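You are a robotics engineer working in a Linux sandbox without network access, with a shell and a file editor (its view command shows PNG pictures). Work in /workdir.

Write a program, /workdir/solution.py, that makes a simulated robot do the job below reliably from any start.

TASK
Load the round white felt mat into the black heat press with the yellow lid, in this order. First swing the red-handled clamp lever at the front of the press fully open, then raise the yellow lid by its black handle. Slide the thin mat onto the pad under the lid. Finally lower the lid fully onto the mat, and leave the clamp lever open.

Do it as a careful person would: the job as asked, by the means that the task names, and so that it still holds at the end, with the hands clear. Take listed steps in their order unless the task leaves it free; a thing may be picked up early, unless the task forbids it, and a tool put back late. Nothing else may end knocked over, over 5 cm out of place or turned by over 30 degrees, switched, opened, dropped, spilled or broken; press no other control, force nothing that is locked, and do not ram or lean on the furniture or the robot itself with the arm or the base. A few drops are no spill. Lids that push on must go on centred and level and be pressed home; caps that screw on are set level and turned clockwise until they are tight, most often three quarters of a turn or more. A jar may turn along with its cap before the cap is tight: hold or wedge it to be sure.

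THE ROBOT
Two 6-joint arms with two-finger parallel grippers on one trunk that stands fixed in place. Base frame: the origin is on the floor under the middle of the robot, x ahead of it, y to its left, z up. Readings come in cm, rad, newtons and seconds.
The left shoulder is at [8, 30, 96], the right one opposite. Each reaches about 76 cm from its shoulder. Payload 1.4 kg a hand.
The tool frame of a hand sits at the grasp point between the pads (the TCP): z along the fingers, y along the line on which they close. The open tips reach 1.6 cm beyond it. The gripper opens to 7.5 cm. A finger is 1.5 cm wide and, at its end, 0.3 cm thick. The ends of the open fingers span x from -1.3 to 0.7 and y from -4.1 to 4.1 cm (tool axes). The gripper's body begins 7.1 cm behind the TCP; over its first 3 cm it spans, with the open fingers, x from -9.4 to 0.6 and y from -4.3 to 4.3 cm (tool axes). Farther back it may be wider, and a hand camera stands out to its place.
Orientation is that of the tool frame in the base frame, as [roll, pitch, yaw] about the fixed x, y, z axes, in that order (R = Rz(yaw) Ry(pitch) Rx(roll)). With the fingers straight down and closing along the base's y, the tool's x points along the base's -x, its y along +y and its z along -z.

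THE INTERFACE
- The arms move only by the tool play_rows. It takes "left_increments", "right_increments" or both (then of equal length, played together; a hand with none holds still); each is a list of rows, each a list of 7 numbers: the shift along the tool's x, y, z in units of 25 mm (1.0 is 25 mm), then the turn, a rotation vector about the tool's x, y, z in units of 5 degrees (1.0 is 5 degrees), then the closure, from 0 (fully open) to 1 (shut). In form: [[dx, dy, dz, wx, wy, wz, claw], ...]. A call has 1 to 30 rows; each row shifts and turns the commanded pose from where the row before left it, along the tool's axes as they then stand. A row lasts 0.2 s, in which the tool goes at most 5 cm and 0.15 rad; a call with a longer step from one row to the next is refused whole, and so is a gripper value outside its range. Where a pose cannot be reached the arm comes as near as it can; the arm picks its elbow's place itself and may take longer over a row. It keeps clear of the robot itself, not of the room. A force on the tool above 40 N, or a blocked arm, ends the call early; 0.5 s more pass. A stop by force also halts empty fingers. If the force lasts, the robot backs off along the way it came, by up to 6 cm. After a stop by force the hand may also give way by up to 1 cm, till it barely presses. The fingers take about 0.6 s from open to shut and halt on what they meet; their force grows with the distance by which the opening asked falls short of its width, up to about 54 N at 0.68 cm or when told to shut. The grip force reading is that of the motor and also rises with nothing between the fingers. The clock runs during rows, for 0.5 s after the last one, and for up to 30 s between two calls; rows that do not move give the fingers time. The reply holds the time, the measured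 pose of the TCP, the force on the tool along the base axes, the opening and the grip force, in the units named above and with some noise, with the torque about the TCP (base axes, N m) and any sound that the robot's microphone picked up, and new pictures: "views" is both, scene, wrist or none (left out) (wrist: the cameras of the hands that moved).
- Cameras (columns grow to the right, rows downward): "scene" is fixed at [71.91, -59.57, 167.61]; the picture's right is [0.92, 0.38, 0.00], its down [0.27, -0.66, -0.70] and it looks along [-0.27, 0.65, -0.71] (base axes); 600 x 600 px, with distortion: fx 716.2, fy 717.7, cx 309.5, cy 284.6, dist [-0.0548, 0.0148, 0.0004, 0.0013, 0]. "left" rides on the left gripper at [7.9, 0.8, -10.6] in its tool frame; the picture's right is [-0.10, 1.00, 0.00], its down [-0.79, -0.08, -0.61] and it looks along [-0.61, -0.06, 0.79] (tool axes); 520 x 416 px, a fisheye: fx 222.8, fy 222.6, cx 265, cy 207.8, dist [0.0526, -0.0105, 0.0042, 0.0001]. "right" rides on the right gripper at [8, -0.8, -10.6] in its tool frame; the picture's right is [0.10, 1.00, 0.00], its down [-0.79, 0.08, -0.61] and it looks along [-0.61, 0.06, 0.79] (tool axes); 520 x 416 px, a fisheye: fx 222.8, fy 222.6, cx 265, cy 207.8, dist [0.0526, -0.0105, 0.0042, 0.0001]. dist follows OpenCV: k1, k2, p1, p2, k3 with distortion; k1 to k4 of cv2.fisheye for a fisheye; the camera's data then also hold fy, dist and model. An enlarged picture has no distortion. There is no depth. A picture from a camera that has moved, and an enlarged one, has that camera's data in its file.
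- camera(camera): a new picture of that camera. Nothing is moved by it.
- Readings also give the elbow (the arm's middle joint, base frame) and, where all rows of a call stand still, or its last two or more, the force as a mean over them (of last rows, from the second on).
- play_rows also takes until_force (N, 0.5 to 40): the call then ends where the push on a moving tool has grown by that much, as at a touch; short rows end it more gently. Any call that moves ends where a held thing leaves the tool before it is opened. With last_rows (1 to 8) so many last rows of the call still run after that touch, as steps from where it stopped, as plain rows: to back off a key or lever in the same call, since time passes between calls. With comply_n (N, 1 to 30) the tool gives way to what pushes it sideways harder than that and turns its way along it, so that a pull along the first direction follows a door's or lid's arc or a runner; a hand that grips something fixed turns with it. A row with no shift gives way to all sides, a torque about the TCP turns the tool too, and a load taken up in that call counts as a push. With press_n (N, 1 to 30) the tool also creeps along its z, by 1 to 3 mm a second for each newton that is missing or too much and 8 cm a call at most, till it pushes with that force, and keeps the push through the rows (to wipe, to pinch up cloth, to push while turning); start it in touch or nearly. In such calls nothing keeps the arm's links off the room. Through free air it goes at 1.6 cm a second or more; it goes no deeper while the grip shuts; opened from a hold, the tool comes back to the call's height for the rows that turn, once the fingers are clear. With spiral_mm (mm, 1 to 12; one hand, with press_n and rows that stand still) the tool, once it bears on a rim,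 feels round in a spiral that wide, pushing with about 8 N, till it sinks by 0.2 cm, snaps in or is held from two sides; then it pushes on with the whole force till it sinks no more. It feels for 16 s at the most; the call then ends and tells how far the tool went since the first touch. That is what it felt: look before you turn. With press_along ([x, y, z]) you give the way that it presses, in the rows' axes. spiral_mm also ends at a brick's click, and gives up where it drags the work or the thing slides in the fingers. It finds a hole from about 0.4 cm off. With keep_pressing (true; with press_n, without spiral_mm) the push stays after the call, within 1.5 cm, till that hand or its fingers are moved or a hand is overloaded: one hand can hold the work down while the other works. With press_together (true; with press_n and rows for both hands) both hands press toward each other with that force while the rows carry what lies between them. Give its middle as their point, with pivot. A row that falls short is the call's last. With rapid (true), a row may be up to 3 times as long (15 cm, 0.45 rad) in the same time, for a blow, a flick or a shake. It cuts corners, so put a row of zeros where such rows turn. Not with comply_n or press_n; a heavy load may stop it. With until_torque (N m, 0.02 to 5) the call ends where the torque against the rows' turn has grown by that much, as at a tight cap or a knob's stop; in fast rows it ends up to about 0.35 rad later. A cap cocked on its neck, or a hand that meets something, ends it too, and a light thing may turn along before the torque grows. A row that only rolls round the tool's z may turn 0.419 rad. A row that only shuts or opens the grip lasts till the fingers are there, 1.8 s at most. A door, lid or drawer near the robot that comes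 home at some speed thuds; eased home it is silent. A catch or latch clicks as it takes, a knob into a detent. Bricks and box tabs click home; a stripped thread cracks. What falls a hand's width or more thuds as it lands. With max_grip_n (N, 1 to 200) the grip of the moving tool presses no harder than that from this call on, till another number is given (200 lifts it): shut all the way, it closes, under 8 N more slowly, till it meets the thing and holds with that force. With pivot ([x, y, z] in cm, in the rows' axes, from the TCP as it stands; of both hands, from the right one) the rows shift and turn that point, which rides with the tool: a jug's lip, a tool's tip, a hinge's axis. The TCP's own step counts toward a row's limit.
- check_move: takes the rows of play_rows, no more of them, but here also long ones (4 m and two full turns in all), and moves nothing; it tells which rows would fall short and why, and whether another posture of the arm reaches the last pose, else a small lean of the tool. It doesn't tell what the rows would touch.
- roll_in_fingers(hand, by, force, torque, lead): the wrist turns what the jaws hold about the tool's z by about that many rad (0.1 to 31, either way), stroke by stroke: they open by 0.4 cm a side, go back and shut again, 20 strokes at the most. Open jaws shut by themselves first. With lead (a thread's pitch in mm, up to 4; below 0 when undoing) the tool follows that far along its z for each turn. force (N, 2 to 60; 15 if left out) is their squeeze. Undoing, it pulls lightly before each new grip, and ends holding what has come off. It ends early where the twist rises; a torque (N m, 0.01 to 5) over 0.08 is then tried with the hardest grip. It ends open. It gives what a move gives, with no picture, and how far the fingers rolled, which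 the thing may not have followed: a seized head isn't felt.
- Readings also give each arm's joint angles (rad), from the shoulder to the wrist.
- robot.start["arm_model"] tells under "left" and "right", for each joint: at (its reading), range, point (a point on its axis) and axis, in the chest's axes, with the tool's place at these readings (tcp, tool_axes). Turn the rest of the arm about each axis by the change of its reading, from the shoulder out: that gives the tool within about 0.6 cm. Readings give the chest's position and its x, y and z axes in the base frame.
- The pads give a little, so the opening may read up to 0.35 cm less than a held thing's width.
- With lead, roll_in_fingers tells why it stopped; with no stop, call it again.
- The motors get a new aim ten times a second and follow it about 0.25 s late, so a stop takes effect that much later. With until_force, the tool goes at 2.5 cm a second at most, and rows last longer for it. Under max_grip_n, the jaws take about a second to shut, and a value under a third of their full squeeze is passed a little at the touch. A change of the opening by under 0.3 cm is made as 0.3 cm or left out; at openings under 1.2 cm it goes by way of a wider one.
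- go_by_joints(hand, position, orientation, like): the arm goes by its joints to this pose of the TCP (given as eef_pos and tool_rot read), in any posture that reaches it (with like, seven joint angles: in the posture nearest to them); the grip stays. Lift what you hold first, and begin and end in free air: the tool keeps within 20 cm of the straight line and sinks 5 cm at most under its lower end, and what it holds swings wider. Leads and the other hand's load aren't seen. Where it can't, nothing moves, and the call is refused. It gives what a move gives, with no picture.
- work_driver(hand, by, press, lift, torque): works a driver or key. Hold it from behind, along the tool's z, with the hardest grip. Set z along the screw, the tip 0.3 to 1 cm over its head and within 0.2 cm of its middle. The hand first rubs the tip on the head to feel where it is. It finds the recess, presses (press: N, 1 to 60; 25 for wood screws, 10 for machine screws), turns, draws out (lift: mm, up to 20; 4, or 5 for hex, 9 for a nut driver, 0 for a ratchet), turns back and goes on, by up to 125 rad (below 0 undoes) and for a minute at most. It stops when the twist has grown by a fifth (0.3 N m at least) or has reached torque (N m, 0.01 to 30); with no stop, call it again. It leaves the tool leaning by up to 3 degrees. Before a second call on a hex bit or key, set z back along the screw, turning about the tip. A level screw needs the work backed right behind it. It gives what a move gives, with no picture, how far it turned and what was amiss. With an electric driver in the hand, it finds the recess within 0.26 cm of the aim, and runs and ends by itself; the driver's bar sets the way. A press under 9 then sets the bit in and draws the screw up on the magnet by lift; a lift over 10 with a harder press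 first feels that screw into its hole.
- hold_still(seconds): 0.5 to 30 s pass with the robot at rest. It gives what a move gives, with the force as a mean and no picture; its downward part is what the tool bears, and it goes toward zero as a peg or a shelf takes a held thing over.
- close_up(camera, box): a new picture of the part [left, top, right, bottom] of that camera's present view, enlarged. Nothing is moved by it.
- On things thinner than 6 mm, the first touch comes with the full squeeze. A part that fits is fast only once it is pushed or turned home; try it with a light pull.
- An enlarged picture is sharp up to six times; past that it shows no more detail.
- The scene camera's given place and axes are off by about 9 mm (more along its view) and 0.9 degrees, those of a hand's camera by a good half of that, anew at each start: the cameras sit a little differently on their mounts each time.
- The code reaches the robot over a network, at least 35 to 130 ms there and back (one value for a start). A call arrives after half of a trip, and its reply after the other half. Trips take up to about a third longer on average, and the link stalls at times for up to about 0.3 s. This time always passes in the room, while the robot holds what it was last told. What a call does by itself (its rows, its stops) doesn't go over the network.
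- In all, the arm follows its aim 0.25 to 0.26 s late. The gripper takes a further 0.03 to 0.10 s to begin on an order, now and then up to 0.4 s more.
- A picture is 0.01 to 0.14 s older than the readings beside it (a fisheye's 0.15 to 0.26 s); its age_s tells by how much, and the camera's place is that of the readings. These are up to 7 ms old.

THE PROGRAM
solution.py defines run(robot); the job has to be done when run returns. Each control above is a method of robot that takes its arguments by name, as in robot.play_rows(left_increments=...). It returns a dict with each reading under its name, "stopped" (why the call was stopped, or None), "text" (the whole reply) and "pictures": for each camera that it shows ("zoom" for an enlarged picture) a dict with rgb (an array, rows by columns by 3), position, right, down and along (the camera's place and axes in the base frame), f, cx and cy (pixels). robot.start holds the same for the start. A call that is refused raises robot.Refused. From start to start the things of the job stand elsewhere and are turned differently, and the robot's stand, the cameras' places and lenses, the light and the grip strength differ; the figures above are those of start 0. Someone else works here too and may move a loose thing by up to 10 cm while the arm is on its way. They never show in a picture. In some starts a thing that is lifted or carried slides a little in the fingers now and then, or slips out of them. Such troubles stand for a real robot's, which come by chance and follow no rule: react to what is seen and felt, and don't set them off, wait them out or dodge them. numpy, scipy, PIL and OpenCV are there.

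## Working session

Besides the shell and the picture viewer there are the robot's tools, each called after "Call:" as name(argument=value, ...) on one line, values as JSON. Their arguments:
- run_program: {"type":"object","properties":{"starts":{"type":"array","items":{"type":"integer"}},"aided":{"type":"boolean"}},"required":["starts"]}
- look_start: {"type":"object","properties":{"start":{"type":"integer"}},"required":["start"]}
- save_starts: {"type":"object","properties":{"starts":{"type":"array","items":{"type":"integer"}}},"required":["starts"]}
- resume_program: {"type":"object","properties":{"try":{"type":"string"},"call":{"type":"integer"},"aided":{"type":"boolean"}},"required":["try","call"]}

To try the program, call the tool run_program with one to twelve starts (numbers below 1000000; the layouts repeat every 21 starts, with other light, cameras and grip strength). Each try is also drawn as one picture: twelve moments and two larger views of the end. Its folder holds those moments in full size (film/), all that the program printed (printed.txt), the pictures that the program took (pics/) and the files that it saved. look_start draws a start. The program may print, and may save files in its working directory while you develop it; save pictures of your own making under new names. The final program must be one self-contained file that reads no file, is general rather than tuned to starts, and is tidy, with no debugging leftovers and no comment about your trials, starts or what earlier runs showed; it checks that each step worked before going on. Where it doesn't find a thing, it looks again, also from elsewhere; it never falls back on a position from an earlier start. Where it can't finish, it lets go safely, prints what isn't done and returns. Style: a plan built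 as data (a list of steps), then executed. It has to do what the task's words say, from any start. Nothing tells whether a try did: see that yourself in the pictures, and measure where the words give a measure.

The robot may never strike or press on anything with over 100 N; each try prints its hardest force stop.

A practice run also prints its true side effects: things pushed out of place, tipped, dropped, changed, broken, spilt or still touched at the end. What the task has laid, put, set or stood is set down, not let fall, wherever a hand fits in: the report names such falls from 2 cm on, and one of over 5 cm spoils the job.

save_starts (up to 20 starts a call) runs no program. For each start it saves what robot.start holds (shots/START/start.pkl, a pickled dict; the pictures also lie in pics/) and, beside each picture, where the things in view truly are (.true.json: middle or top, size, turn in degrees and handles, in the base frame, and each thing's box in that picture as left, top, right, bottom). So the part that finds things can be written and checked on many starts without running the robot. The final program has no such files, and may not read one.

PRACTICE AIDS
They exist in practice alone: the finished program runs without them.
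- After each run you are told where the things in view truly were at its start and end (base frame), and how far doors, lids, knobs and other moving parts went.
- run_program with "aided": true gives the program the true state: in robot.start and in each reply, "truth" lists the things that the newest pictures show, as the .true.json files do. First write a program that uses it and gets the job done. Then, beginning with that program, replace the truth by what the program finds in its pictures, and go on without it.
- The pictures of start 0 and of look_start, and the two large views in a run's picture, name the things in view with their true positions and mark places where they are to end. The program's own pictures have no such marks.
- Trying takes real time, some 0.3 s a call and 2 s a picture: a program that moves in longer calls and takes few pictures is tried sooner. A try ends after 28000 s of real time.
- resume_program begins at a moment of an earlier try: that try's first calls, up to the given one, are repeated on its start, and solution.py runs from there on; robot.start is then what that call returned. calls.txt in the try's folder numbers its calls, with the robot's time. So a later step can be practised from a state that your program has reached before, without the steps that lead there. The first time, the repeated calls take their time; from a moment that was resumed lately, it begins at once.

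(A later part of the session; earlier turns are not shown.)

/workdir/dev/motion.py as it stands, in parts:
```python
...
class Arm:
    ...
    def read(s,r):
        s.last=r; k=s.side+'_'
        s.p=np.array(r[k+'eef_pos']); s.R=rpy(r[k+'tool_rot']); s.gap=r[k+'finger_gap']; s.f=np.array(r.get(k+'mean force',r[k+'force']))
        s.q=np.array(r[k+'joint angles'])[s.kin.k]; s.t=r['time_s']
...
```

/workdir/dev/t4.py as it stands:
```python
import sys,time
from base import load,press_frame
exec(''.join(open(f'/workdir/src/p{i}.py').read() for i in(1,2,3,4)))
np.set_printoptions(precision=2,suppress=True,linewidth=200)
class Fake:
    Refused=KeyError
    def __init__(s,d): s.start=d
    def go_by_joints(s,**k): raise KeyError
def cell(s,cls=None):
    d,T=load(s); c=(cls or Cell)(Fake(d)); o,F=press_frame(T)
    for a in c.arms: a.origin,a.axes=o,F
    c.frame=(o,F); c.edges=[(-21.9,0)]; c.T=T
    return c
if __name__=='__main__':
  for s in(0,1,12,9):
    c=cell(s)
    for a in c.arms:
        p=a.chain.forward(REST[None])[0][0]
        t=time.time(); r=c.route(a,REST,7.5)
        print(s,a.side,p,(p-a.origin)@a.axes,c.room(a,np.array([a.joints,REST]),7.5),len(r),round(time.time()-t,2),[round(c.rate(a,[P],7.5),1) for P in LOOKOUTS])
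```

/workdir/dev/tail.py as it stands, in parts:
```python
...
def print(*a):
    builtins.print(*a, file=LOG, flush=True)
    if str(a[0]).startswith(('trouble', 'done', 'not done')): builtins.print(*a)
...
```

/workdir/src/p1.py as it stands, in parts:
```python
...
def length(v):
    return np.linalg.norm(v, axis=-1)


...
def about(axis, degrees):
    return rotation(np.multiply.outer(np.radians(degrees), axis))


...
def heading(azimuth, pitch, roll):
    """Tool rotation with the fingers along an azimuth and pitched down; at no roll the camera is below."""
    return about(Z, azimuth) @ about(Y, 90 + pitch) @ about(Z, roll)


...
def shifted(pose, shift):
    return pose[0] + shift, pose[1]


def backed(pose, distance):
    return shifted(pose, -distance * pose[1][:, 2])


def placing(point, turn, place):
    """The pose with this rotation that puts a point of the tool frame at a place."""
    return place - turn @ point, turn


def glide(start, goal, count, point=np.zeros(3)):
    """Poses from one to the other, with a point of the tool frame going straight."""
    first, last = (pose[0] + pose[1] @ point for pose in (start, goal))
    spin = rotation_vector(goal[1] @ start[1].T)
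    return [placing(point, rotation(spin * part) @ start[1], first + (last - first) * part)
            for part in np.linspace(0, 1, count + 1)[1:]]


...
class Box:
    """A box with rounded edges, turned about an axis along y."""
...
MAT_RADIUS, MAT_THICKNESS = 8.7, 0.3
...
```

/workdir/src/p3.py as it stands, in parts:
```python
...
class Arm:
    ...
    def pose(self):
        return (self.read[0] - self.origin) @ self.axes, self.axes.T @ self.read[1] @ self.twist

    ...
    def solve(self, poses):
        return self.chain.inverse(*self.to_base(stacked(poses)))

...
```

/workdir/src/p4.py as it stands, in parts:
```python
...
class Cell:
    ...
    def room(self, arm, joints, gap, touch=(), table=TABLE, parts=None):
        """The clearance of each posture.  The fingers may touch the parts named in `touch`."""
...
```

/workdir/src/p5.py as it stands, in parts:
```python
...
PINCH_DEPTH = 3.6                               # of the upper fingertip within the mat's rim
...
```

```bash
cd /workdir && cat src/p2.py; cat dev/tail.py dev/mk.py dev/sm.sh dev/lg.sh build.sh
```

```text
# ---------------------------------------------------------------- seeing

FIELDS = ("yellow", "red", "dark", "pale")

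# Outline points with their tangents, the normals along which a colour field falls, and that field.
Edges = namedtuple("Edges", "points tangents normals field")


class View:
    """A picture with its camera; `fields` tells how yellow, red, dark and pale each pixel is."""

    def __init__(self, picture):
        self.eye = np.array(picture["position"], float)
        self.axes = orthonormal(np.column_stack([picture[key] for key in ("right", "down", "along")]))
        self.focal = np.array([picture["f"], picture.get("fy", picture["f"])])
        self.middle = np.array([picture["cx"], picture["cy"]])
        self.fisheye = picture.get("model") == "fisheye"
        self.lens = np.append(picture.get("dist", []), np.zeros(5))[:5]
        red, green, blue = cv2.GaussianBlur(picture["rgb"].astype(np.float32), (0, 0), 0.7).transpose(2, 0, 1)
        level = np.maximum(np.maximum(red, green), blue) + 40
        self.fields = np.array([(np.minimum(red, 1.2 * green) - blue) / level, (red - 1.25 * green) / level,
                                np.log(300 / level) / 2, 2 * blue / (level - 10)])
        self.clear = np.zeros(level.shape, np.uint8)
        self.clear[4:-4, 4:-4] = 1
        if self.fisheye:
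            rows, columns = np.indices(level.shape)
            self.clear[np.hypot(rows - rows.mean(), columns - columns.mean()) > 0.47 * level.shape[1]] = 0

    def hide(self, points):
        """Leave out the part of the picture that a body with these corners covers."""
        outline = cv2.convexHull(self.project(points).round().astype(np.int32))
        cv2.fillConvexPoly(self.clear, outline, 0)
        cv2.polylines(self.clear, [outline], True, 0, 5)

    def placed(self, eye, axes):
        view = copy.copy(self)
        view.eye, view.axes = eye, axes
        return view

    def within(self, origin, axes):
        """The same view, told in the frame that has this origin and these axes."""
        return self.placed((self.eye - origin) @ axes, axes.T @ self.axes)

    def distort(self, xy):
        square = (xy ** 2).sum(-1, keepdims=True)
        if self.fisheye:
            return xy * np.polyval(np.append(self.lens[3::-1], 1), square)
        k1, k2, p1, p2, k3 = self.lens
        return xy * (np.polyval([k3, k2, k1, 1], square) + 2 * (xy @ [p2, p1])[..., None]) + square * [p2, p1]

    def project(self, points):
        local = (points - self.eye) @ self.axes
        if self.fisheye:
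            xy = unit(local[..., :2]) * np.arctan2(length(local[..., :2]), local[..., 2])[..., None]
        else:
            xy = np.clip(local[..., :2] / np.maximum(local[..., 2:], 1e-3), -1.5, 1.5)
        return self.distort(xy) * self.focal + self.middle

    def ray(self, pixel):
        xy = goal = (pixel - self.middle) / self.focal
        for _ in range(6):
            xy = xy + goal - self.distort(xy)
        return self.axes @ np.append(xy, length(xy) / np.tan(length(xy) + 1e-9) if self.fisheye else 1)

    def shows(self, pixels):
        return map_coordinates(self.clear, [pixels[..., 1], pixels[..., 0]], order=0) > 0

    def sample(self, field, pixels):
        where = np.broadcast_arrays(field, pixels[..., 1], pixels[..., 0])
        return map_coordinates(self.fields, where, order=1, mode="nearest")

    def contrast(self, edges, points, spread):
        """How well the edges show when put at these points; several sets of points may be given at once."""
        step = edges.normals * spread / self.focal[0] * length(points - self.eye)[..., None]
        inner, outer = self.project(points - step), self.project(points + step)
        fall = self.sample(edges.field, inner) - self.sample(edges.field, outer)
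        return (np.clip(fall, -0.1, 0.2) * (self.shows(inner) & self.shows(outer))).mean(-1) / 0.2

    def search(self, field, pixels, across, reach):
        """Where along each normal the field falls, in pixels, and how much that is to be trusted."""
        steps = np.arange(-reach - 3, reach + 3.1, 0.5)
        line = pixels[:, None] + steps[:, None] * across[:, None]
        beside = across[:, None, ::-1] * [1.2, -1.2]
        profile = sum(self.sample(field[:, None], line + side * beside) for side in (-1, 0, 1)) / 3
        fall, steps = -8 * gaussian_filter1d(profile, 2, axis=1, order=1)[:, 5:-5], steps[6:-6]
        before, here, after = fall[:, :-2], fall[:, 1:-1], fall[:, 2:]
        score = (np.minimum(here, 0.3) + 0.1 * here) * (1 - 0.4 * (steps / reach) ** 2)
        score[(here < before) | (here < after)] = 0
        best = np.arange(len(pixels)), score.argmax(1)
        fine = (before[best] - after[best]) / (2 * (before[best] - 2 * here[best] + after[best]) - 1e-9)
        return steps[best[1]] + 0.5 * np.clip(fine, -0.5, 0.5), np.clip((score[best] - 0.04) / 0.1, 0, 1)

    def align(self, edges, move, spread, reaches, values=None):
        """Fit the values for which move(values, points) lays the edges on the picture.

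        `spread` tells how far from zero each value is likely to be.  Returns the values, a mask of
        the points that were matched and one of those that lie in the picture.
        """
        spread = np.array(spread, float)
        values = np.zeros(len(spread)) if values is None else values
        for reach in reaches:
            pixels = self.project(move(values, edges.points))
            along, out = (self.project(move(values, edges.points + 0.05 * way)) - pixels
                          for way in (edges.tangents, edges.normals))
            across = unit(along[:, ::-1] * [-1, 1])
            across *= np.sign((across * out).sum(1))[:, None]
            offset, trust = self.search(edges.field, pixels, across, reach)
            shown = self.shows(pixels)
            slopes = np.column_stack([((self.project(move(values + step, edges.points)) - pixels) * across).sum(1)
                                      for step in 1e-3 * np.diag(spread)]) / (1e-3 * spread)
            change = np.zeros(len(spread))
            for scale in np.maximum(reach / np.array([1, 2, 4, 6, 6]), 0.6):
                weight = shown * trust / (1 + ((offset - slopes @ change) / scale) ** 2) ** 2 / 2
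                change = np.linalg.solve(slopes.T @ (slopes * weight[:, None]) + np.diag(spread ** -2),
                                         slopes.T @ (weight * offset) - values / spread ** 2)
            values = values + change
        return values, shown & (trust > 0.3) & (np.abs(offset - slopes @ change) < 1.3), shown


def press_edges(eye, lid, lever):
    """The outlines of the press that show from the eye, and the moving group that each belongs to."""
    parts = press_parts(lid, lever)
    rims = {index: part.rims(eye) for index, part in enumerate(parts) if part.colour}
    points, tangents, normals = (np.vstack(arrays) for arrays in zip(*rims.values()))
    owner = np.concatenate([np.full(len(rim[0]), index) for index, rim in rims.items()])
    step = 0.012 * length(points - eye)[:, None] ** 0.8 * normals
    inner, outer = (np.argmin([part.depth(eye, unit(side - eye)) for part in parts] + [np.full(len(side), 1e9)], 0)
                    for side in (points - step, points + step))
    colours = np.array([part.colour or "metal" for part in parts] + ["room"])
    field, sign = np.zeros(len(points), int), np.zeros(len(points))
    seen = (inner == owner) & (colours[inner] != colours[outer])
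    for colour in ("dark", "red", "yellow"):
        for side, way in ((inner, 1), (outer, -1)):
            chosen = seen & (colours[side] == colour) & ((colour != "dark") | (colours[outer] != "metal"))
            field[chosen], sign[chosen] = FIELDS.index(colour), way
    keep = sign != 0
    groups = np.array([part.group for part in parts])[owner[keep]]
    return Edges(points[keep], tangents[keep], (normals * sign[:, None])[keep], field[keep]), groups


# A view placed in the press frame, the angles that it shows and the share of each group's outline that fits.
Sighting = namedtuple("Sighting", "view lid lever fit lid_fit lever_fit")


def fit_press(view, lid, lever, swing=0.0, play=0.1, doubt=2.0):
    """Correct a view, given roughly in the press frame, and the angles of the lid and the lever.

    The camera may be turned by as much as `swing` and off its place by about `doubt`; the angles
    may be off by about `play`.
    """
    rough, values = view, np.zeros(8)

    def move(values, points):
        points = points.copy()
        for group, pivot, angle in (("lid", HINGE, values[6]), ("lever", LEVER_PIVOT, -values[7])):
            points[groups == group] = (points[groups == group] - pivot) @ about(Y, angle).T + pivot
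        return (points - rough.eye - values[:3]) @ rotation(values[3:6]) + rough.eye

    if swing:
        edges, _ = press_edges(view.eye, lid, lever)
        count = int(np.radians(swing) * view.focal[0] / 5.8)
        tilts = np.arange(-count, count + 1) * 5.8 / view.focal[0]
        turns = grid(tilts, tilts, [0]) @ view.axes.T
        values[3:6] = turns[view.contrast(edges, (edges.points - view.eye) @ rotation(turns) + view.eye, 5).argmax()]
    for reaches in ((12, 8), (5, 3, 2)):
        edges, groups = press_edges(view.eye, lid, lever)
        values, matched, shown = rough.align(edges, move, [doubt] * 3 + [doubt / 20] * 3 + [play] * 2, reaches, values)
        view = rough.placed(rough.eye + values[:3], rotation(values[3:6]) @ rough.axes)
        lid, lever, values[6:] = lid + values[6], lever + values[7], 0
    shares = [matched[chosen].sum() / max(shown[chosen].sum(), least) for chosen, least in
              ((shown, 120), (groups == "lid", 40), (groups == "lever", 10))]
    return Sighting(view, lid, lever, *shares)


def find_press(view):
    """The origin and axes of the shut press in the view's own frame, or None."""
    yellow, red, dark, pale = view.fields
    masks = {"yellow": np.clip((yellow - 0.22) / 0.12, 0, 1), "red": np.clip((red - 0.2) / 0.12, 0, 1),
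             "dark": np.clip((dark - 0.2) / 0.15, 0, 1) * (yellow < 0.15) * (red < 0.05),
             "pale": np.clip((pale - 1.2) / 0.15, 0, 1) * (dark < 0.3)}
    label, grip = np.array([-2.5, 0, 11.3]), lever_point(0, 11.2)
    patches = [("yellow", grid([-5.5, 0.5, 4, 8], [-8.5, -5.5, 5.5, 8.5], [11.3]), 2.0),
               ("pale", label + grid([-1, 1], [-3, 0, 3], [0]), 1.0),
               ("red", np.array([lever_point(0, radius) for radius in (9.5, 11.2, 13)]), 1.0),
               ("dark", grid([HANDLE_X], [-6, -3, 0, 3, 6], [17.2]), 0.7),
               ("dark", np.vstack([grid([4, 8, 12], [0], [12.7]), grid([17], [-4, 0, 4], [15.8])]), 1.0)]
    amid_yellow = cv2.morphologyEx(masks["yellow"], cv2.MORPH_CLOSE, np.ones((35, 35)))
    headings = about(Z, np.arange(0, 360, 5))
    guesses = []
    for mask, anchor in ((masks["red"], grip), (masks["pale"] * amid_yellow, label)):
        _, _, stats, centres = cv2.connectedComponentsWithStats((mask > 0.6).astype(np.uint8))
        for centre in centres[(stats[:, 4] > 40) & (stats[:, 4] < 4000)]:
            ray = view.ray(centre)
            for height in np.arange(55.0, 111.0, 2.5) if ray[2] < -0.1 else ():
                origins = view.eye + ray * (height + anchor[2] - view.eye[2]) / ray[2] - headings @ anchor
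                score = 0
                for colour, points, weight in patches:
                    pixels = view.project(origins[:, None] + points @ headings.transpose(0, 2, 1))
                    score = score + weight * map_coordinates(masks[colour], pixels.T[::-1], order=1).mean(0)
                guesses.append((score.max(), origins[score.argmax()], headings[score.argmax()]))
    best, found = 0.45, None
    for score, origin, axes in sorted(guesses, key=lambda guess: -guess[0])[:8]:
        seen = fit_press(view.within(origin, axes), 0, 0)
        axes = view.axes @ seen.view.axes.T
        if score > 3.3 and axes[2, 2] > 0.99 and seen.fit > best:
            upright = about(Z, np.degrees(np.arctan2(axes[1, 0] - axes[0, 1], axes[0, 0] + axes[1, 1])))
            best, found = seen.fit, (view.eye - axes @ seen.view.eye, upright)
    return found


def find_mat(view, height, xs, ys):
    """The middle of the mat, if it lies flat at this height near one of the given places; else None."""
    rim = circle(1, 72)
    edges = Edges(MAT_RADIUS * rim, np.cross(Z, rim), rim, np.full(len(rim), FIELDS.index("pale")))
    places = grid(xs, ys, [height + MAT_THICKNESS / 2])
    inside = view.project(places[:, None] + circle(MAT_RADIUS / 2, 8))
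    bright = (view.sample(FIELDS.index("dark"), inside) < 0.35).mean(1) > 0.3
    scale = view.focal[0] / length(view.eye - places)                   # pixels a cm
    breadth = 2 * MAT_RADIUS * scale * np.abs(unit(view.eye - places)[:, 2])
    scores = view.contrast(edges, edges.points + places[:, None], 1.2 * scale[:, None, None]) * bright * (breadth > 8)
    if scores.max() <= 0 or breadth[scores.argmax()] < 22:
        return None
    place = places[scores.argmax()]
    upper = np.sign(((edges.points + place - view.eye) * rim).sum(1) * (view.eye - place)[2])   # the far rim shows its top
    edges = edges._replace(points=edges.points + np.outer(upper, MAT_THICKNESS / 2 * Z))
    shift, matched, _ = view.align(edges, lambda values, points: points + place + values, [2, 2, 0.15], (14, 10, 6, 3))
    if matched.mean() > 0.35 and abs(shift[2]) < 1.5 and view.contrast(edges, edges.points + place + shift, 3) > 0.2:
        return np.append((place + shift)[:2], height + MAT_THICKNESS)
    return None


def find_table_edge(view):
    """The table's edge before the press: how clearly it shows, its x where y is 0 and its slope dx/dy."""
    ys = np.arange(-20.0, 42.0, 2.0)
    edges = Edges(None, None, np.tile(X, (len(ys), 1)), np.full(len(ys), FIELDS.index("dark")))
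    lines = grid(np.arange(-40, -15.5, 0.1), np.arange(-0.2, 0.201, 0.005))
    upper = (lines[:, :1] + lines[:, 1:] * ys)[..., None] * X + ys[:, None] * Y
    lower = upper - TABLE_THICKNESS * Z * (upper[..., :1] > view.eye[0])        # it shows from the front only
    scores = sum(view.contrast(edges, points, spread) for points in (upper, lower) for spread in (0.5, 1.5)) / 2
    return (scores.max(), *lines[scores.argmax()])


# The outer and the inner outline of a finger as its camera sees them; y counts from the finger's inner face.
FINGER_OUTLINES = (([[0.65, 0.16, 1.68], [0.77, 0.63, -1.47], [1.0, 2.0, -5.44], [1.11, 1.92, -6.98]], 1),
                   ([[0.2, 0.0, 1.53], [-0.84, 0.0, 1.23], [-4.74, 0.0, -4.64]], -1))
HAND_OUTLINE = np.vstack([grid([-0.3, -3], [-4.3, 4.3], [-7.1, -8.1]), grid([-1.5], [-2, 2], [-13, -18])])


def fit_mount(view, gap):
    """Correct a hand camera's view, given in its tool frame, by the open fingers; also the share that fits."""
    rows = []
    for side, (corners, outward) in itertools.product((-1, 1), FINGER_OUTLINES):
        corners = (np.array(corners) + gap / 2 * Y) * [1, side, 1]
        for a, b in zip(corners, corners[1:]):
            count = int(length(b - a) / 0.3) + 2
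            rows += [(a + (b - a) * (i + 0.5) / count, unit(b - a), side * outward * Y) for i in range(count)]
    edges = Edges(*np.array(rows).transpose(1, 0, 2), np.full(len(rows), FIELDS.index("dark")))
    shifts = grid(*[np.arange(-1.5, 1.51, 0.15)] * 3)
    shift = shifts[view.contrast(edges, edges.points + shifts[:, None], 2.5).argmax()]
    values, matched, _ = view.align(
        edges, lambda values, points: (points - view.eye) @ rotation(values[3:]).T + view.eye + values[:3],
        [0.5] * 3 + [0.004] * 3, (5, 3, 2), np.append(shift, [0, 0, 0]))
    turn = rotation(values[3:])
    return view.within(view.eye - turn @ view.eye + values[:3], turn), matched.mean()



# ======== DEV TAIL
import functools, pickle, traceback, builtins
LOG = open('log.txt', 'w')
def print(*a):
    builtins.print(*a, file=LOG, flush=True)
    if str(a[0]).startswith(('trouble', 'done', 'not done')): builtins.print(*a)
np.set_printoptions(precision=2, suppress=True, linewidth=200)
class Spy:
    def __init__(s, robot):
        s.r = robot; s.start = robot.start; s.Refused = robot.Refused; s.T = {}; s.t = 0; s.n = 0; s.last = None; s.fr = None; s.upd(robot.start); s.fmax = 0
        if 'arm_model' not in s.start: s.start = dict(s.start, **START0)
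    def upd(s, r):
        for t in r.get('truth', []) or []: s.T[t['name']] = t
        s.t = r.get('time_s', s.t); s.last = r
    def __getattr__(s, k):
        f = getattr(s.r, k)
        def g(**kw):
            r = f(**kw); s.n += 1; s.upd(r)
            if r.get('stopped'): print('   !! STOP call', s.n, str(r['stopped'])[:160])
            for line in r['text'].split('\n'):
                if k != 'check_move' and not line.startswith(('time_s', 'left_', 'right_', 'chest', 'stops so far', 'stopped')) and 'picture' not in line and 'joints allow' not in line and line.strip() not in ('', 'taken'): print('   !! NOTE call', s.n, line[:200])
            if r.get('sound'): print('   sound', r['sound'])
            for sd in ('left', 'right'):
                if sd + '_increments' in kw and k == 'play_rows': s.fmax = max(s.fmax, float(np.linalg.norm(r[sd + '_force'])))
            return r
        return g
    def frame(s):
        h = s.T['heat press']; a = np.radians(h['yaw'] + 90); u = np.array([np.cos(a), np.sin(a), 0])
        o = np.array(h['centre']) - 3 * u; o[2] = h['foot_top_z'][0]
        return o, np.column_stack([u, np.cross(Z, u), Z])
    def truth(s):
        if 'heat press' not in s.T: return ''
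        if s.fr is None: s.fr = s.frame()
        o, F = s.fr; g = lambda n, k: s.T.get(n, {}).get(k); m = g('felt slipmat', 'centre')
        return f"TRUE lever={g('heat press clamp lever','now')} lid={g('heat press lid','now')} mat={None if m is None else ((np.array(m)-o)@F).round(1)} tilt={g('felt slipmat','tilt')}"
VERBOSE = 1
def wrap(cls, name, after):
    f = getattr(cls, name)
    @functools.wraps(f)
    def g(self, *a, **k):
        r = f(self, *a, **k); after(self, r, *a); return r
    setattr(cls, name, g)
def att(R):
    z = R[:, 2]; return '(%d,%d)' % (round(np.degrees(np.arctan2(z[1], z[0]))), round(np.degrees(-np.arcsin(z[2]))))
def after_look(j, r, arm, *k):
    if VERBOSE or r is None: print(f'  look c{j.robot.n} {arm.side[0]} {arm.pose[0].round(1)}{att(arm.pose[1])}', None if r is None else 'fit %.2f %.2f %.2f lid %.1f lever %.1f' % (*r[3:], r.lid, r.lever), 'org', arm.origin.round(1), 'tw', np.degrees(rotation_vector(arm.twist)).round(1))
def after_survey(j, r, *k):
    if VERBOSE or r is None: print(f'  survey c{j.robot.n}', None if r is None else 'fit %.2f %.2f %.2f lid %.1f lever %.1f' % (*r[3:], r.lid, r.lever))
wrap(Cell, 'look', after_look); wrap(Cell, 'survey', after_survey)
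wrap(Job, 'locate_mat', lambda j, r: print('  mat', r, j.robot.truth()))
wrap(Job, 'mat_nearby', lambda j, r, arm: VERBOSE and print('  near', j.mat + r, j.robot.truth()))
wrap(Job, 'plan_stroke', lambda j, r, goal: print('  stroke', r[0].side, att(r[1][1]), r[2][[0, -1]]))
tipof = lambda p: (p[0] + p[1] @ FINGERTIP).round(1)
wrap(Job, 'plan_nudge', lambda j, r: r and print('  nudge', r[0].side, att(r[1][1][1]), tipof(r[1][1]), tipof(r[1][2]), 'pad' if r[2] else 'outside'))
wrap(Job, 'wipe', lambda j, r, arm, first, last, press: VERBOSE and print('  wiped to', tipof(arm.pose), 'for', tipof(last)))
wrap(Arm, 'fingers', lambda a, r, *k: VERBOSE and print(f'  fingers c{a.robot.n} {k} gap {a.gap} at {a.pose[0]}'))
_attempt = attempt
def attempt(job, action):
    job.robot.fmax = 0
    r = _attempt(job, action)
    if r is None: print(f'  -> c{job.robot.n} t={job.robot.t} Fmax={job.robot.fmax:.0f} lid={job.lid:.1f} held={job.held}')
    elif action.__name__ != '<lambda>': print('  check', action.__name__, r, f'lid={job.lid:.1f} lever={job.lever:.1f}', job.robot.truth())
    return r
_run = run
FIRST, LAST = 0, 99
def run(robot):
    robot = Spy(robot)
    if FIRST == 0 and LAST == 99: return _run(robot)
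    if FIRST: 
        robot.start = dict(robot.start, pictures={c: robot.camera(camera=c)['pictures'][c] for c in ('left', 'right', 'scene')})
    job = Job(robot)
    if FIRST: resume(job)
    print(execute(job, [st if FIRST <= i else st._replace(check=lambda j: True) for i, st in enumerate(PLAN[:LAST])]))
START0={'arm_model': {'left': {'at': [0.00559, 0.13509, 0.0, 2.06315, 0.94021, 1.57725, -0.00367], 'range': [[-2.58309, 3.01942], [-1.53589, 2.05949], [0.0, 0.0], [0.03491, 3.05433], [-1.53589, 1.53589], [0.03491, 3.10669], [-2.05949, 2.05949]], 'point': [[6.0, 30.0, -4.09], [8.0, 29.99, 0.0], [8.0, 29.99, 0.0], [11.56, 29.97, 26.16], [34.91, 29.83, 16.63], [38.89, 29.82, 9.25], [34.95, 29.86, 5.7]], 'axis': [[0.0, 0.0, -1.0], [0.0056, 1.0, 0.0], [0.0, 0.0, 0.0], [0.0056, 1.0, 0.0], [0.0056, 1.0, 0.0], [1.0, -0.0056, 0.0031], [-0.0031, -0.0064, 1.0]], 'slides': [False, False, False, False, False, False, False], 'tcp': [30.59, 29.98, -7.41], 'tool_axes': [[-1.0, 0.0093, -0.0031], [0.0093, 0.9999, 0.0064], [0.0031, 0.0064, -1.0]]}, 'right': {'at': [0.00471, 0.46461, 0.0, 1.62839, 1.04632, 1.57795, -0.00541], 'range': [[-2.58309, 3.01942], [-1.53589, 2.05949], [0.0, 0.0], [0.03491, 3.05433], [-1.53589, 1.53589], [0.03491, 3.10669], [-2.05949, 2.05949]], 'point': [[6.0, -30.0, -4.09], [8.0, -29.99, 0.0], [8.0, -29.99, 0.0], [19.83, -29.93, 23.6], [44.06, -29.82, 16.58], [48.02, -29.8, 9.19], [44.08, -29.84, 5.65]], 'axis': [[0.0, 0.0, 1.0], [-0.0047, 1.0, 0.0], [0.0, 0.0, 0.0], [-0.0047, 1.0, 0.0], [-0.0047, 1.0, 0.0], [-1.0, -0.0047, -0.0022], [0.0022, -0.0071, -1.0]], 'slides': [False, False, False, False, False, False, False], 'tcp': [39.71, -29.98, -7.46], 'tool_axes': [[-0.9999, -0.0102, -0.0021], [-0.0102, 0.9999, -0.0071], [0.0022, -0.0071, -1.0]]}}, 'chest axes':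 [[1.0, 0.0, 0.0], [0.0, 1.0, 0.0], [0.0, 0.0, 1.0]], 'chest position': [-0.0, -0.01, 95.99]}

def resume(job):
    robot = job.robot; o, F = FRAME
    job.frame = np.array(o, float), np.array(F, float)
    T = robot.T; job.lid = T['heat press lid']['now']; job.lever = 65.
    if 'heat press' not in T: robot.fr = job.frame
    for a in job.arms:
        a.origin, a.axes = job.frame; a.asked_gap = a.gap
        if MOUNTS.get(a.side): a.mount = tuple(np.array(x) for x in MOUNTS[a.side]); a.mount_fit = 1
    job.look(job.arm); job.edges = [(-21.9, 0)]
c45 = np.sqrt(.5); F45 = [[c45, -c45, 0], [c45, c45, 0], [0, 0, 1]]
FR = {'A': ([67.18, -7.82, 80], F45), 'B': ([70.7, -4.25, 80], F45), 'C': ([67.18, -0.72, 80], F45), 'D': ([52, -53, 80], np.eye(3))}
MOUNTS = {}
wrap(Job, 'press_is_located', lambda j, r: print('  edge', np.array(j.edges).tolist(), j.edges and j.edge_at(24)))
wrap(Job, 'raise_lid', lambda j, r: print('  moment %.2f' % j.lift_moment))
_lp = Job.press_is_located
wrap(Job, 'lid_angle', lambda j, r: pickle.dump({a.side: [x.tolist() for x in a.mount] for a in j.arms}, open('mounts.pkl', 'wb')))
# mk.py try stand first last [extra code file]: write dev/x.py for a resume
import sys,pickle
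t,st,a,b=sys.argv[1:5]
m=pickle.load(open(f'/workdir/runs/{t}/mounts.pkl','rb'))
s=f"\nFIRST,LAST={a},{b}; FRAME=FR['{st}']; MOUNTS={m!r}\n"
if len(sys.argv)>5: s+=open(sys.argv[5]).read()
open('/workdir/dev/x.py','w').write(s)
#!/bin/bash
# one line per try of a run: lid strokes, draws, takes, lays, nudges, lowerings, stops, thuds
for d in /workdir/runs/$1_start*; do f=$d/log.txt
echo "$(basename $d) lever=$(grep -c '^open the' $f) raise=$(grep -c '^raise' $f) draw=$(grep -c '^draw' $f) take=$(grep -c '^take the mat' $f) lay=$(grep -c '^lay' $f) nudge=$(grep -c '^slide' $f) lower=$(grep -c '^lower' $f) force=$(grep -c 'passed its limit' $f) slip=$(grep -c 'left the tool' $f) reach=$(grep -c 'out of reach' $f) thud=$(grep -c thud $f) nofit=$(grep -c ' None org\|survey c[0-9]* None' $f) up=$(grep 'lid_is_up True' $f | sed 's/.*TRUE//' | cut -c1-21) end=$(grep 'lid_is_down True' $f | sed 's/.*TRUE//; s/ tilt=0//')"
done
#!/bin/bash
# short log of a try
grep -v "joints allow\|NOTE call.* taken\|^  look c.*fit\|^  survey c.*fit\|^  check press\|^  check arms\|^  near\|fingers c.*(5.2\|moment" /workdir/runs/$1/log.txt | sed 's/TRUE lever=65.0/T/; s/(the readings are.*//; s/; the commanded pose.*//; s/ tilt=0//' | cut -c1-150
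#!/bin/bash
# build.sh [extra dev files...]: no arguments builds the final program
cd /workdir; cat src/p[1-6].py "$@" > solution.py; python3 -m py_compile solution.py && wc -l solution.py
```

```bash
cd /workdir/dev && python3 w5.py && python3 w6.py; ./lg.sh 039_start20 | tail -40
```

```text
pitch 40 turn 0 pinch [-24.39  26.99   0.43] y [ 0.65 -0.24  0.72] x [-0.58 -0.77  0.26]
    | tip [-26.74  28.43   1.49] r 1.1 disc 1.53 table 4.79 | tip [-23.42  27.19   5.16] r -2.4 disc 4.79 table 5.26
    | tip [-26.49  28.13   0.84] r 0.7 disc 0.83 table 4.38 | tip [-23.18  26.9    4.51] r -2.8 disc 4.13 table 4.57
    | tip [-26.25  27.84   0.18] r 0.4 disc 0.34 table 4.05 | tip [-22.93  26.6    3.85] r -3.1 disc 3.48 table 3.87
    | tip [-26.    27.55  -0.47] r 0.1 disc 0.37 table 3.80 | tip [-22.69  26.31   3.2 ] r -3.5 disc 2.82 table 3.18
    | tip [-25.76  27.25  -1.13] r -0.3 disc 0.61 table 3.56 | tip [-22.44  26.02   2.55] r -3.8 disc 2.17 table 2.49
    | tip [-25.51  26.96  -1.78] r -0.6 disc 0.85 table 3.31 | tip [-22.19  25.72   1.89] r -4.2 disc 1.51 table 1.82
    | tip [-25.26  26.67  -2.44] r -1.0 disc 1.09 table 3.06 | tip [-21.95  25.43   1.24] r -4.5 disc 0.86 table 1.16
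pitch 40 turn 10 pinch [-24.81  25.83   0.43] y [ 0.68 -0.13  0.72] x [-0.44 -0.86  0.26]
    | tip [-27.38  26.84   1.49] r 1.1 disc 1.53 table 5.53 | tip [-23.9   26.2    5.16] r -2.4 disc 4.79 table 5.42
    | tip [-27.08  26.6    0.84] r 0.7 disc 0.83 table 5.11 | tip [-23.6   25.95   4.51] r -2.8 disc 4.13 table 4.70
    | tip [-26.79  26.35   0.18] r 0.4 disc 0.34 table 4.75 | tip [-23.31  25.71   3.85] r -3.1 disc 3.48 table 3.99
    | tip [-26.5   26.1   -0.47] r 0.1 disc 0.37 table 4.46 | tip [-23.02  25.46   3.2 ] r -3.5 disc 2.82 table 3.27
    | tip [-26.2   25.86  -1.13] r -0.3 disc 0.61 table 4.16 | tip [-22.72  25.21   2.55] r -3.8 disc 2.17 table 2.56
    | tip [-25.91  25.61  -1.78] r -0.6 disc 0.85 table 3.87 | tip [-22.43  24.97   1.89] r -4.2 disc 1.51 table 1.86
    | tip [-25.62  25.37  -2.44] r -1.0 disc 1.09 table 3.58 | tip [-22.14  24.72   1.24] r -4.5 disc 0.86 table 1.16
0 r 40 0 d0 slack [0.51 0.51] room [4.85 1.42] d3 slack [0.48 0.48] room [ 2.81 -0.06] d4 slack [0.48 0.48] room [ 2.18 -0.85]
0 r 40 10 d0 slack [0.59 0.57] room [4.34 1.29] d3 slack [0.55 0.48] room [2.6 0. ] d4 slack [0.52 0.45] room [ 1.92 -0.72]
0 r 40 20 d0 slack [0.46 0.41] room [4.26 1.55] d3 slack [0.36 0.29] room [2.74 0.34] d4 slack [0.33 0.26] room [ 2.16 -0.06]
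1 r 40 0 d0 slack [0.52 0.52] room [7.98 3.08] d3 slack [0.5 0.5] room [5.52 2.  ] d4 slack [0.5 0.5] room [4.74 1.33]
1 r 40 10 d0 slack [0.62 0.62] room [7.42 3.55] d3 slack [0.6 0.6] room [5.22 2.05] d4 slack [0.59 0.59] room [4.53 1.44]
1 r 40 20 d0 slack [0.66 0.61] room [7.33 3.85] d3 slack [0.54 0.49] room [5.42 2.51] d4 slack [0.5  0.45] room [4.81 2.05]
12 r 40 0 d0 slack [0.49 0.49] room [4.85 1.42] d3 slack [0.47 0.47] room [ 2.81 -0.06] d4 slack [0.47 0.47] room [ 2.18 -0.85]
12 r 40 10 d0 slack [0.55 0.55] room [4.35 1.29] d3 slack [0.53 0.53] room [2.6 0. ] d4 slack [0.52 0.52] room [ 1.92 -0.72]
12 r 40 20 d0 slack [0.67 0.67] room [4.26 1.55] d3 slack [0.64 0.59] room [2.74 0.35] d4 slack [0.61 0.55] room [ 2.16 -0.06]
15 r 40 0 d0 slack [0.47 0.47] room [5.53 2.5 ] d3 slack [0.49 0.49] room [3.39 1.65] d4 slack [0.51 0.51] room [2.79 0.71]
15 r 40 10 d0 slack [0.46 0.37] room [4.65 2.43] d3 slack [0.45 0.36] room [1.8  0.07] d4 slack [0.45 0.36] room [ 0.88 -0.92]
15 r 40 20 d0 slack [0.27 0.17] room [4.55 1.01] d3 slack [0.26 0.14] room [ 2.08 -1.08] d4 slack [0.26 0.14] room [ 1.12 -2.03]
-60 0 [-0.08  0.38  2.55 -1.36  2.54  0.  ] [0.18 0.13] [0.06] [1.16] [1.65]
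-60 -10 [-0.05  0.6   2.55 -1.9   2.54 -0.26] [-0.36 -0.59] [0.01] [0.19] [0.94]
-60 -15 [-0.05  0.72  2.52 -2.12  2.52 -0.38] [-0.59 -0.86] [0.01] [-0.52] [0.05]
-68 0 [-0.05  0.43  2.47 -1.32  2.71  0.  ] [0.19 0.04] [0.13] [1.31] [1.61]
-68 -10 [-0.02  0.67  2.45 -1.97  2.71 -0.39] [-0.43 -0.73] [0.01] [0.73] [0.94]
-68 -15 [-0.01  0.78  2.4  -2.22  2.67 -0.55] [-0.68 -1.  ] [0.01] [-0.02] [0.05]
-52 0 [-0.13  0.35  2.62 -1.39  2.35  0.  ] [0.14 0.08] [0.01] [0.45] [1.69]
-52 -10 [-0.1   0.56  2.63 -1.87  2.36 -0.18] [-0.33 -0.55] [0.01] [-0.5] [0.94]
-52 -15 [-0.1   0.67  2.61 -2.08  2.34 -0.26] [-0.55 -0.8 ] [0.01] [-1.15] [0.05]
-45 0 [-0.18  0.32  2.67 -1.42  2.17  0.  ] [0.12 0.05] [0.01] [0.1] [1.7]
-45 -10 [-0.16  0.53  2.69 -1.87  2.19 -0.12] [-0.33 -0.55] [0.01] [-1.] [0.94]
-45 -15 [-0.16  0.65  2.68 -2.07  2.18 -0.19] [-0.53 -0.8 ] [0.01] [-1.77] [0.05]
-75 0 [-0.03  0.47  2.39 -1.28  2.85  0.  ] [ 0.05 -0.1 ] [0.06] [1.3] [1.57]
-75 -10 [ 0.    0.75  2.33 -2.11  2.83 -0.58] [-0.57 -1.02] [0.01] [1.08] [0.94]
-75 -15 [ 0.01  0.86  2.26 -2.36  2.78 -0.78] [-0.83 -1.21] [0.01] [0.29] [0.05]
-60 0 [-0.11  0.42  2.55 -1.5   2.54 -0.06] [ 0.03 -0.07] [0.01] [1.16] [1.65]
-60 -10 [-0.08  0.64  2.54 -2.02  2.53 -0.31] [-0.49 -0.74] [0.01] [0.19] [0.94]
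-60 -15 [-0.08  0.75  2.5  -2.23  2.5  -0.42] [-0.7  -0.97] [0.01] [-0.52] [0.05]
-68 0 [-0.07  0.47  2.47 -1.51  2.72 -0.1 ] [ 0.02 -0.12] [0.01] [1.31] [1.61]
-68 -10 [-0.05  0.71  2.42 -2.12  2.69 -0.47] [-0.58 -0.9 ] [0.01] [0.73] [0.94]
-68 -15 [-0.04  0.81  2.37 -2.33  2.64 -0.61] [-0.8  -1.11] [0.01] [-0.02] [0.05]
-52 0 [-0.15  0.37  2.62 -1.51  2.36 -0.03] [ 0.02 -0.07] [0.01] [0.45] [1.69]
-52 -10 [-0.13  0.59  2.63 -1.98  2.35 -0.2 ] [-0.44 -0.68] [0.01] [-0.5] [0.94]
-52 -15 [-0.13  0.7   2.6  -2.18  2.33 -0.28] [-0.64 -0.91] [0.01] [-1.15] [0.05]
-45 0 [-0.21  0.34  2.68 -1.52  2.18 -0.01] [ 0.02 -0.08] [0.01] [0.1] [1.7]
-45 -10 [-0.19  0.56  2.69 -1.97  2.18 -0.13] [-0.43 -0.67] [0.01] [-1.] [0.94]
-45 -15 [-0.19  0.67  2.66 -2.16  2.17 -0.19] [-0.62 -0.9 ] [0.01] [-1.77] [0.05]
-75 0 [-0.05  0.53  2.39 -1.56  2.86 -0.17] [-0.02 -0.31] [0.01] [1.3] [1.57]
-75 -10 [-0.03  0.8   2.29 -2.27  2.8  -0.7 ] [-0.74 -1.16] [0.01] [1.08] [0.94]
-75 -15 [-0.02  0.89  2.22 -2.47  2.74 -0.85] [-0.94 -1.29] [0.01] [0.29] [0.05]
  mat [-15.64 -16.37   0.3 ] T lid=53.9 mat=[  8.5  26.3 -79.9]
draw the mat to the table's edge
trouble: no hand can get there
  check draw_mat_to_edge False lid=53.9 lever=63.6 T lid=53.9 mat=[  8.5  26.3 -79.9]
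  mat [-15.04 -16.6    0.3 ] T lid=53.9 mat=[  8.5  26.3 -79.9]
draw the mat to the table's edge
trouble: no hand can get there
  check draw_mat_to_edge False lid=53.9 lever=63.6 T lid=53.9 mat=[  8.5  26.3 -79.9]
  mat [-15.58 -16.42   0.3 ] T lid=53.9 mat=[  8.5  26.3 -79.9]
draw the mat to the table's edge
trouble: no hand can get there
  check draw_mat_to_edge False lid=53.9 lever=63.6 T lid=53.9 mat=[  8.5  26.3 -79.9]
  mat [-15.32 -16.32   0.3 ] T lid=53.9 mat=[  8.5  26.3 -79.9]
draw the mat to the table's edge
trouble: no hand can get there
  check draw_mat_to_edge False lid=53.9 lever=63.6 T lid=53.9 mat=[  8.5  26.3 -79.9]
  mat [-15.24 -16.35   0.3 ] T lid=53.9 mat=[  8.5  26.3 -79.9]
draw the mat to the table's edge
trouble: no hand can get there
  check draw_mat_to_edge False lid=53.9 lever=63.6 T lid=53.9 mat=[  8.5  26.3 -79.9]
  mat [-15.12 -16.45   0.3 ] T lid=53.9 mat=[  8.5  26.3 -79.9]
draw the mat to the table's edge
trouble: no hand can get there
  check draw_mat_to_edge False lid=53.9 lever=63.6 T lid=53.9 mat=[  8.5  26.3 -79.9]
  mat [-15.14 -16.73   0.3 ] T lid=53.9 mat=[  8.5  26.3 -79.9]
draw the mat to the table's edge
trouble: no hand can get there
  check draw_mat_to_edge False lid=53.9 lever=63.6 T lid=53.9 mat=[  8.5  26.3 -79.9]
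  mat [-15.15 -16.25   0.3 ] T lid=53.9 mat=[  8.5  26.3 -79.9]
draw the mat to the table's edge
trouble: no hand can get there
  check draw_mat_to_edge False lid=53.9 lever=63.6 T lid=53.9 mat=[  8.5  26.3 -79.9]
  mat [-15.18 -16.5    0.3 ] T lid=53.9 mat=[  8.5  26.3 -79.9]
draw the mat to the table's edge
trouble: no hand can get there
  check draw_mat_to_edge False lid=53.9 lever=63.6 T lid=53.9 mat=[  8.5  26.3 -79.9]
  mat [-15.35 -16.42   0.3 ] T lid=53.9 mat=[  8.5  26.3 -79.9]
  -> c171 t=229.4 Fmax=0 lid=53.9 held=None
  -> c172 t=234.4 Fmax=4 lid=53.9 held=None
not done: draw the mat to the table's edge; take the mat; lay the mat on the pad; slide the mat to the middle of the pad; lower the lid; take the hand
```

```bash
cd /workdir/dev && cat > w7.py <<'EOF'
from t4 import *
exec(open('/workdir/src/p5.py').read())
mat=np.array([-18.0,24,0.3]); side=1
def finger_pts():
    P=[]
    for z in np.arange(1.6,-4.1,-0.4):
        x0=np.interp(z,[-4.64,1.23,1.6],[-4.74,-0.84,-0.3]); th=np.interp(z,[-5.44,-1.47,1.68],[2.0,0.63,0.25])
        for x in np.linspace(x0,0.7,6):
            for y in (0,th): P.append([x,y,z])
    return np.array(P)
FP=finger_pts()
def disc_dist(p):
    r=length(p[:,:2]-mat[:2])-MAT_RADIUS; h=np.abs(p[:,2]-0.15)-0.15
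    return np.hypot(np.maximum(r,0),np.maximum(h,0))+np.minimum(np.maximum(r,h),0)
table=Box('table',[-21.9,-100,-3],[100,100,0])
cs={s:cell(s,Job) for s in (0,1,15)}
for c in cs.values(): c.lid=55; c.lever=65
for pitch,turn in ((40,0),(40,10),(40,20),(46,0),(46,10)):
    hand = heading(side * (turn - 50), pitch, -110 * side); s=np.sign(hand[2,1])
    inward=about(Z, side * (turn - 20)) @ X
    pinch = placing(np.array([0, 1.25 * s, 1.6]), hand, mat - inward * (MAT_RADIUS - PINCH_DEPTH))
    for gap in (5.1,7.5):
      for b,u in ((3,2),(3,1),(3.5,1),(4,0.5),(4,1)):
        before = shifted(backed(pinch, b), u * Z); over=shifted(before,6*Z)
        path=[over]+glide(over,before,8)+glide(before,pinch,8)
        cl=[min(disc_dist(pose[0]+((FP+[0,gap/2,0])*[1,sg,1])@hand.T).min() for pose in path) for sg in (-s,s)]
        o=[]
        for k,c in cs.items():
            arm=c.arms[0]; j,sl=arm.solve([over,before,pinch]); o.append('%d: %s sl %.2f'%(k,c.room(arm,j,gap,['table'],table),sl.min()))
        print(pitch,turn,'gap',gap,'b,u',b,u,'clear %.2f %.2f'%tuple(cl),*o)
EOF
python3 w7.py
```

```text
40 0 gap 5.1 b,u 3 2 clear 0.26 0.86 0: [4.64 1.54 1.02] sl 0.48 1: [7.22 4.78 2.79] sl 0.50 15: [5.31 3.28 1.93] sl 0.47
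40 0 gap 5.1 b,u 3 1 clear 0.61 0.86 0: [4.01 1.54 1.02] sl 0.48 1: [6.59 3.97 2.79] sl 0.50 15: [5.09 3.04 1.93] sl 0.47
40 0 gap 5.1 b,u 3.5 1 clear 0.67 0.86 0: [3.9  1.16 1.02] sl 0.48 1: [6.49 4.   2.79] sl 0.50 15: [5.09 2.85 1.93] sl 0.47
40 0 gap 5.1 b,u 4 0.5 clear 0.91 0.86 0: [3.5  0.78 1.02] sl 0.48 1: [6.08 3.64 2.79] sl 0.50 15: [5.01 2.58 1.93] sl 0.47
40 0 gap 5.1 b,u 4 1 clear 0.73 0.86 0: [3.84 0.78 1.02] sl 0.48 1: [6.41 4.07 2.79] sl 0.50 15: [5.12 2.7  1.93] sl 0.47
40 0 gap 7.5 b,u 3 2 clear 1.41 1.72 0: [3.5  1.54 1.02] sl 0.48 1: [6.49 4.78 2.79] sl 0.50 15: [5.2  2.79 1.93] sl 0.47
40 0 gap 7.5 b,u 3 1 clear 1.78 1.72 0: [2.91 1.54 1.02] sl 0.48 1: [6.15 3.97 2.79] sl 0.50 15: [4.55 2.79 1.93] sl 0.47
40 0 gap 7.5 b,u 3.5 1 clear 1.85 1.72 0: [2.77 1.16 1.02] sl 0.48 1: [5.88 4.   2.79] sl 0.50 15: [4.56 2.55 1.93] sl 0.47
40 0 gap 7.5 b,u 4 0.5 clear 2.09 1.72 0: [2.36 0.78 1.02] sl 0.48 1: [5.47 3.64 2.79] sl 0.50 15: [4.26 2.3  1.93] sl 0.47
40 0 gap 7.5 b,u 4 1 clear 1.90 1.72 0: [2.7  0.78 1.02] sl 0.48 1: [5.65 4.07 2.79] sl 0.50 15: [4.59 2.3  1.93] sl 0.47
40 10 gap 5.1 b,u 3 2 clear 0.26 0.86 0: [4.19 0.94 0.87] sl 0.56 1: [6.77 4.44 3.13] sl 0.59 15: [3.63 1.69 1.85] sl 0.37
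40 10 gap 5.1 b,u 3 1 clear 0.61 0.86 0: [3.5  0.94 0.87] sl 0.56 1: [6.11 3.85 3.13] sl 0.59 15: [3.37 1.33 1.85] sl 0.37
40 10 gap 5.1 b,u 3.5 1 clear 0.67 0.86 0: [3.43 0.55 0.87] sl 0.55 1: [6.03 3.89 3.13] sl 0.58 15: [3.24 1.14 1.85] sl 0.37
40 10 gap 5.1 b,u 4 0.5 clear 0.91 0.86 0: [3.04 0.17 0.87] sl 0.55 1: [5.63 3.54 3.13] sl 0.58 15: [3.   0.8  1.85] sl 0.37
40 10 gap 5.1 b,u 4 1 clear 0.73 0.86 0: [3.42 0.17 0.87] sl 0.55 1: [5.98 3.67 3.13] sl 0.58 15: [3.13 1.01 1.85] sl 0.37
40 10 gap 7.5 b,u 3 2 clear 1.41 1.72 0: [3.09 0.94 0.87] sl 0.56 1: [5.97 4.44 3.13] sl 0.59 15: [3.63 1.31 1.85] sl 0.37
40 10 gap 7.5 b,u 3 1 clear 1.78 1.72 0: [2.43 0.94 0.87] sl 0.56 1: [5.6  3.85 3.13] sl 0.59 15: [3.37 1.31 1.85] sl 0.37
40 10 gap 7.5 b,u 3.5 1 clear 1.85 1.72 0: [2.33 0.55 0.87] sl 0.55 1: [5.35 3.89 3.13] sl 0.58 15: [3.24 1.02 1.85] sl 0.37
40 10 gap 7.5 b,u 4 0.5 clear 2.09 1.72 0: [1.94 0.17 0.87] sl 0.55 1: [4.93 3.54 3.13] sl 0.58 15: [3.   0.72 1.85] sl 0.37
40 10 gap 7.5 b,u 4 1 clear 1.90 1.72 0: [2.32 0.17 0.87] sl 0.55 1: [5.12 3.67 3.13] sl 0.58 15: [3.13 0.72 1.85] sl 0.37
40 20 gap 5.1 b,u 3 2 clear 0.26 0.86 0: [4.12 0.9  1.16] sl 0.37 1: [6.75 4.4  3.45] sl 0.56 15: [3.38 0.68 0.56] sl 0.16
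40 20 gap 5.1 b,u 3 1 clear 0.61 0.86 0: [3.42 0.9  1.16] sl 0.36 1: [6.08 4.12 3.45] sl 0.55 15: [3.11 0.11 0.56] sl 0.16
40 20 gap 5.1 b,u 3.5 1 clear 0.67 0.86 0: [3.37 0.53 1.16] sl 0.36 1: [6.01 4.03 3.45] sl 0.55 15: [ 2.85 -0.03  0.56] sl 0.16
40 20 gap 5.1 b,u 4 0.5 clear 0.91 0.86 0: [2.99 0.16 1.16] sl 0.35 1: [5.62 3.66 3.45] sl 0.54 15: [ 2.47 -0.4   0.56] sl 0.16
40 20 gap 5.1 b,u 4 1 clear 0.73 0.86 0: [3.37 0.16 1.16] sl 0.35 1: [5.97 3.66 3.45] sl 0.54 15: [ 2.61 -0.03  0.56] sl 0.16
40 20 gap 7.5 b,u 3 2 clear 1.41 1.72 0: [3.08 0.9  1.16] sl 0.37 1: [5.96 4.4  3.45] sl 0.56 15: [3.38 0.31 0.56] sl 0.16
40 20 gap 7.5 b,u 3 1 clear 1.78 1.72 0: [2.42 0.9  1.16] sl 0.36 1: [5.59 4.12 3.45] sl 0.55 15: [2.93 0.11 0.56] sl 0.16
40 20 gap 7.5 b,u 3.5 1 clear 1.85 1.72 0: [2.34 0.53 1.16] sl 0.36 1: [5.35 4.03 3.45] sl 0.55 15: [ 2.85 -0.03  0.56] sl 0.16
40 20 gap 7.5 b,u 4 0.5 clear 2.09 1.72 0: [1.95 0.16 1.16] sl 0.35 1: [4.94 3.66 3.45] sl 0.54 15: [ 2.47 -0.4   0.56] sl 0.16
40 20 gap 7.5 b,u 4 1 clear 1.90 1.72 0: [2.33 0.16 1.16] sl 0.35 1: [5.14 3.66 3.45] sl 0.54 15: [ 2.61 -0.36  0.56] sl 0.16
46 0 gap 5.1 b,u 3 2 clear 0.22 0.78 0: [5.81 2.21 2.67] sl 0.59 1: [8.44 5.6  3.33] sl 0.61 15: [5.9  4.02 2.96] sl 0.55
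46 0 gap 5.1 b,u 3 1 clear 0.48 0.78 0: [5.07 2.   2.67] sl 0.59 1: [7.86 5.49 3.33] sl 0.61 15: [5.6  3.76 2.96] sl 0.55
46 0 gap 5.1 b,u 3.5 1 clear 0.54 0.78 0: [5.09 1.7  2.67] sl 0.59 1: [7.8  5.17 3.33] sl 0.61 15: [5.61 3.68 2.96] sl 0.55
46 0 gap 5.1 b,u 4 0.5 clear 0.71 0.78 0: [4.76 1.34 2.67] sl 0.59 1: [7.44 4.81 3.33] sl 0.60 15: [5.5  3.44 2.96] sl 0.55
46 0 gap 5.1 b,u 4 1 clear 0.57 0.78 0: [5.16 1.46 2.67] sl 0.59 1: [7.71 4.87 3.33] sl 0.60 15: [5.65 3.52 2.96] sl 0.55
46 0 gap 7.5 b,u 3 2 clear 1.37 1.56 0: [4.67 2.21 2.67] sl 0.59 1: [7.31 5.6  3.33] sl 0.61 15: [5.9  3.05 2.96] sl 0.55
46 0 gap 7.5 b,u 3 1 clear 1.67 1.56 0: [3.92 2.   2.67] sl 0.59 1: [6.82 5.49 3.33] sl 0.61 15: [5.43 3.03 2.96] sl 0.55
46 0 gap 7.5 b,u 3.5 1 clear 1.72 1.56 0: [3.95 1.7  2.67] sl 0.59 1: [6.68 5.17 3.33] sl 0.61 15: [5.53 2.8  2.96] sl 0.55
46 0 gap 7.5 b,u 4 0.5 clear 1.91 1.56 0: [3.62 1.34 2.67] sl 0.59 1: [6.31 4.81 3.33] sl 0.60 15: [5.27 2.58 2.96] sl 0.55
46 0 gap 7.5 b,u 4 1 clear 1.76 1.56 0: [4.03 1.46 2.67] sl 0.59 1: [6.57 4.87 3.33] sl 0.60 15: [5.65 2.59 2.96] sl 0.55
46 10 gap 5.1 b,u 3 2 clear 0.22 0.78 0: [5.41 1.64 2.53] sl 0.62 1: [7.91 5.   4.88] sl 0.69 15: [4.72 2.69 2.91] sl 0.37
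46 10 gap 5.1 b,u 3 1 clear 0.48 0.78 0: [4.63 1.39 2.53] sl 0.61 1: [7.36 4.88 4.88] sl 0.69 15: [4.38 2.26 2.91] sl 0.37
46 10 gap 5.1 b,u 3.5 1 clear 0.54 0.78 0: [4.69 1.11 2.53] sl 0.61 1: [7.26 4.57 4.88] sl 0.68 15: [4.28 2.24 2.91] sl 0.37
46 10 gap 5.1 b,u 4 0.5 clear 0.71 0.78 0: [4.38 0.74 2.53] sl 0.61 1: [6.89 4.21 4.88] sl 0.68 15: [4.03 1.94 2.91] sl 0.37
46 10 gap 5.1 b,u 4 1 clear 0.57 0.78 0: [4.8  0.89 2.53] sl 0.61 1: [7.19 4.27 4.88] sl 0.68 15: [4.21 2.09 2.91] sl 0.37
46 10 gap 7.5 b,u 3 2 clear 1.37 1.56 0: [4.33 1.64 2.53] sl 0.62 1: [6.83 5.   4.88] sl 0.69 15: [4.72 1.63 2.91] sl 0.37
46 10 gap 7.5 b,u 3 1 clear 1.67 1.56 0: [3.53 1.39 2.53] sl 0.61 1: [6.31 4.88 4.88] sl 0.69 15: [4.38 1.59 2.91] sl 0.37
46 10 gap 7.5 b,u 3.5 1 clear 1.72 1.56 0: [3.6  1.11 2.53] sl 0.61 1: [6.19 4.57 4.88] sl 0.68 15: [4.28 1.33 2.91] sl 0.37
46 10 gap 7.5 b,u 4 0.5 clear 1.91 1.56 0: [3.3  0.74 2.53] sl 0.61 1: [5.82 4.21 4.88] sl 0.68 15: [4.03 1.06 2.91] sl 0.37
46 10 gap 7.5 b,u 4 1 clear 1.76 1.56 0: [3.73 0.89 2.53] sl 0.61 1: [6.1  4.27 4.88] sl 0.68 15: [4.21 1.07 2.91] sl 0.37
```

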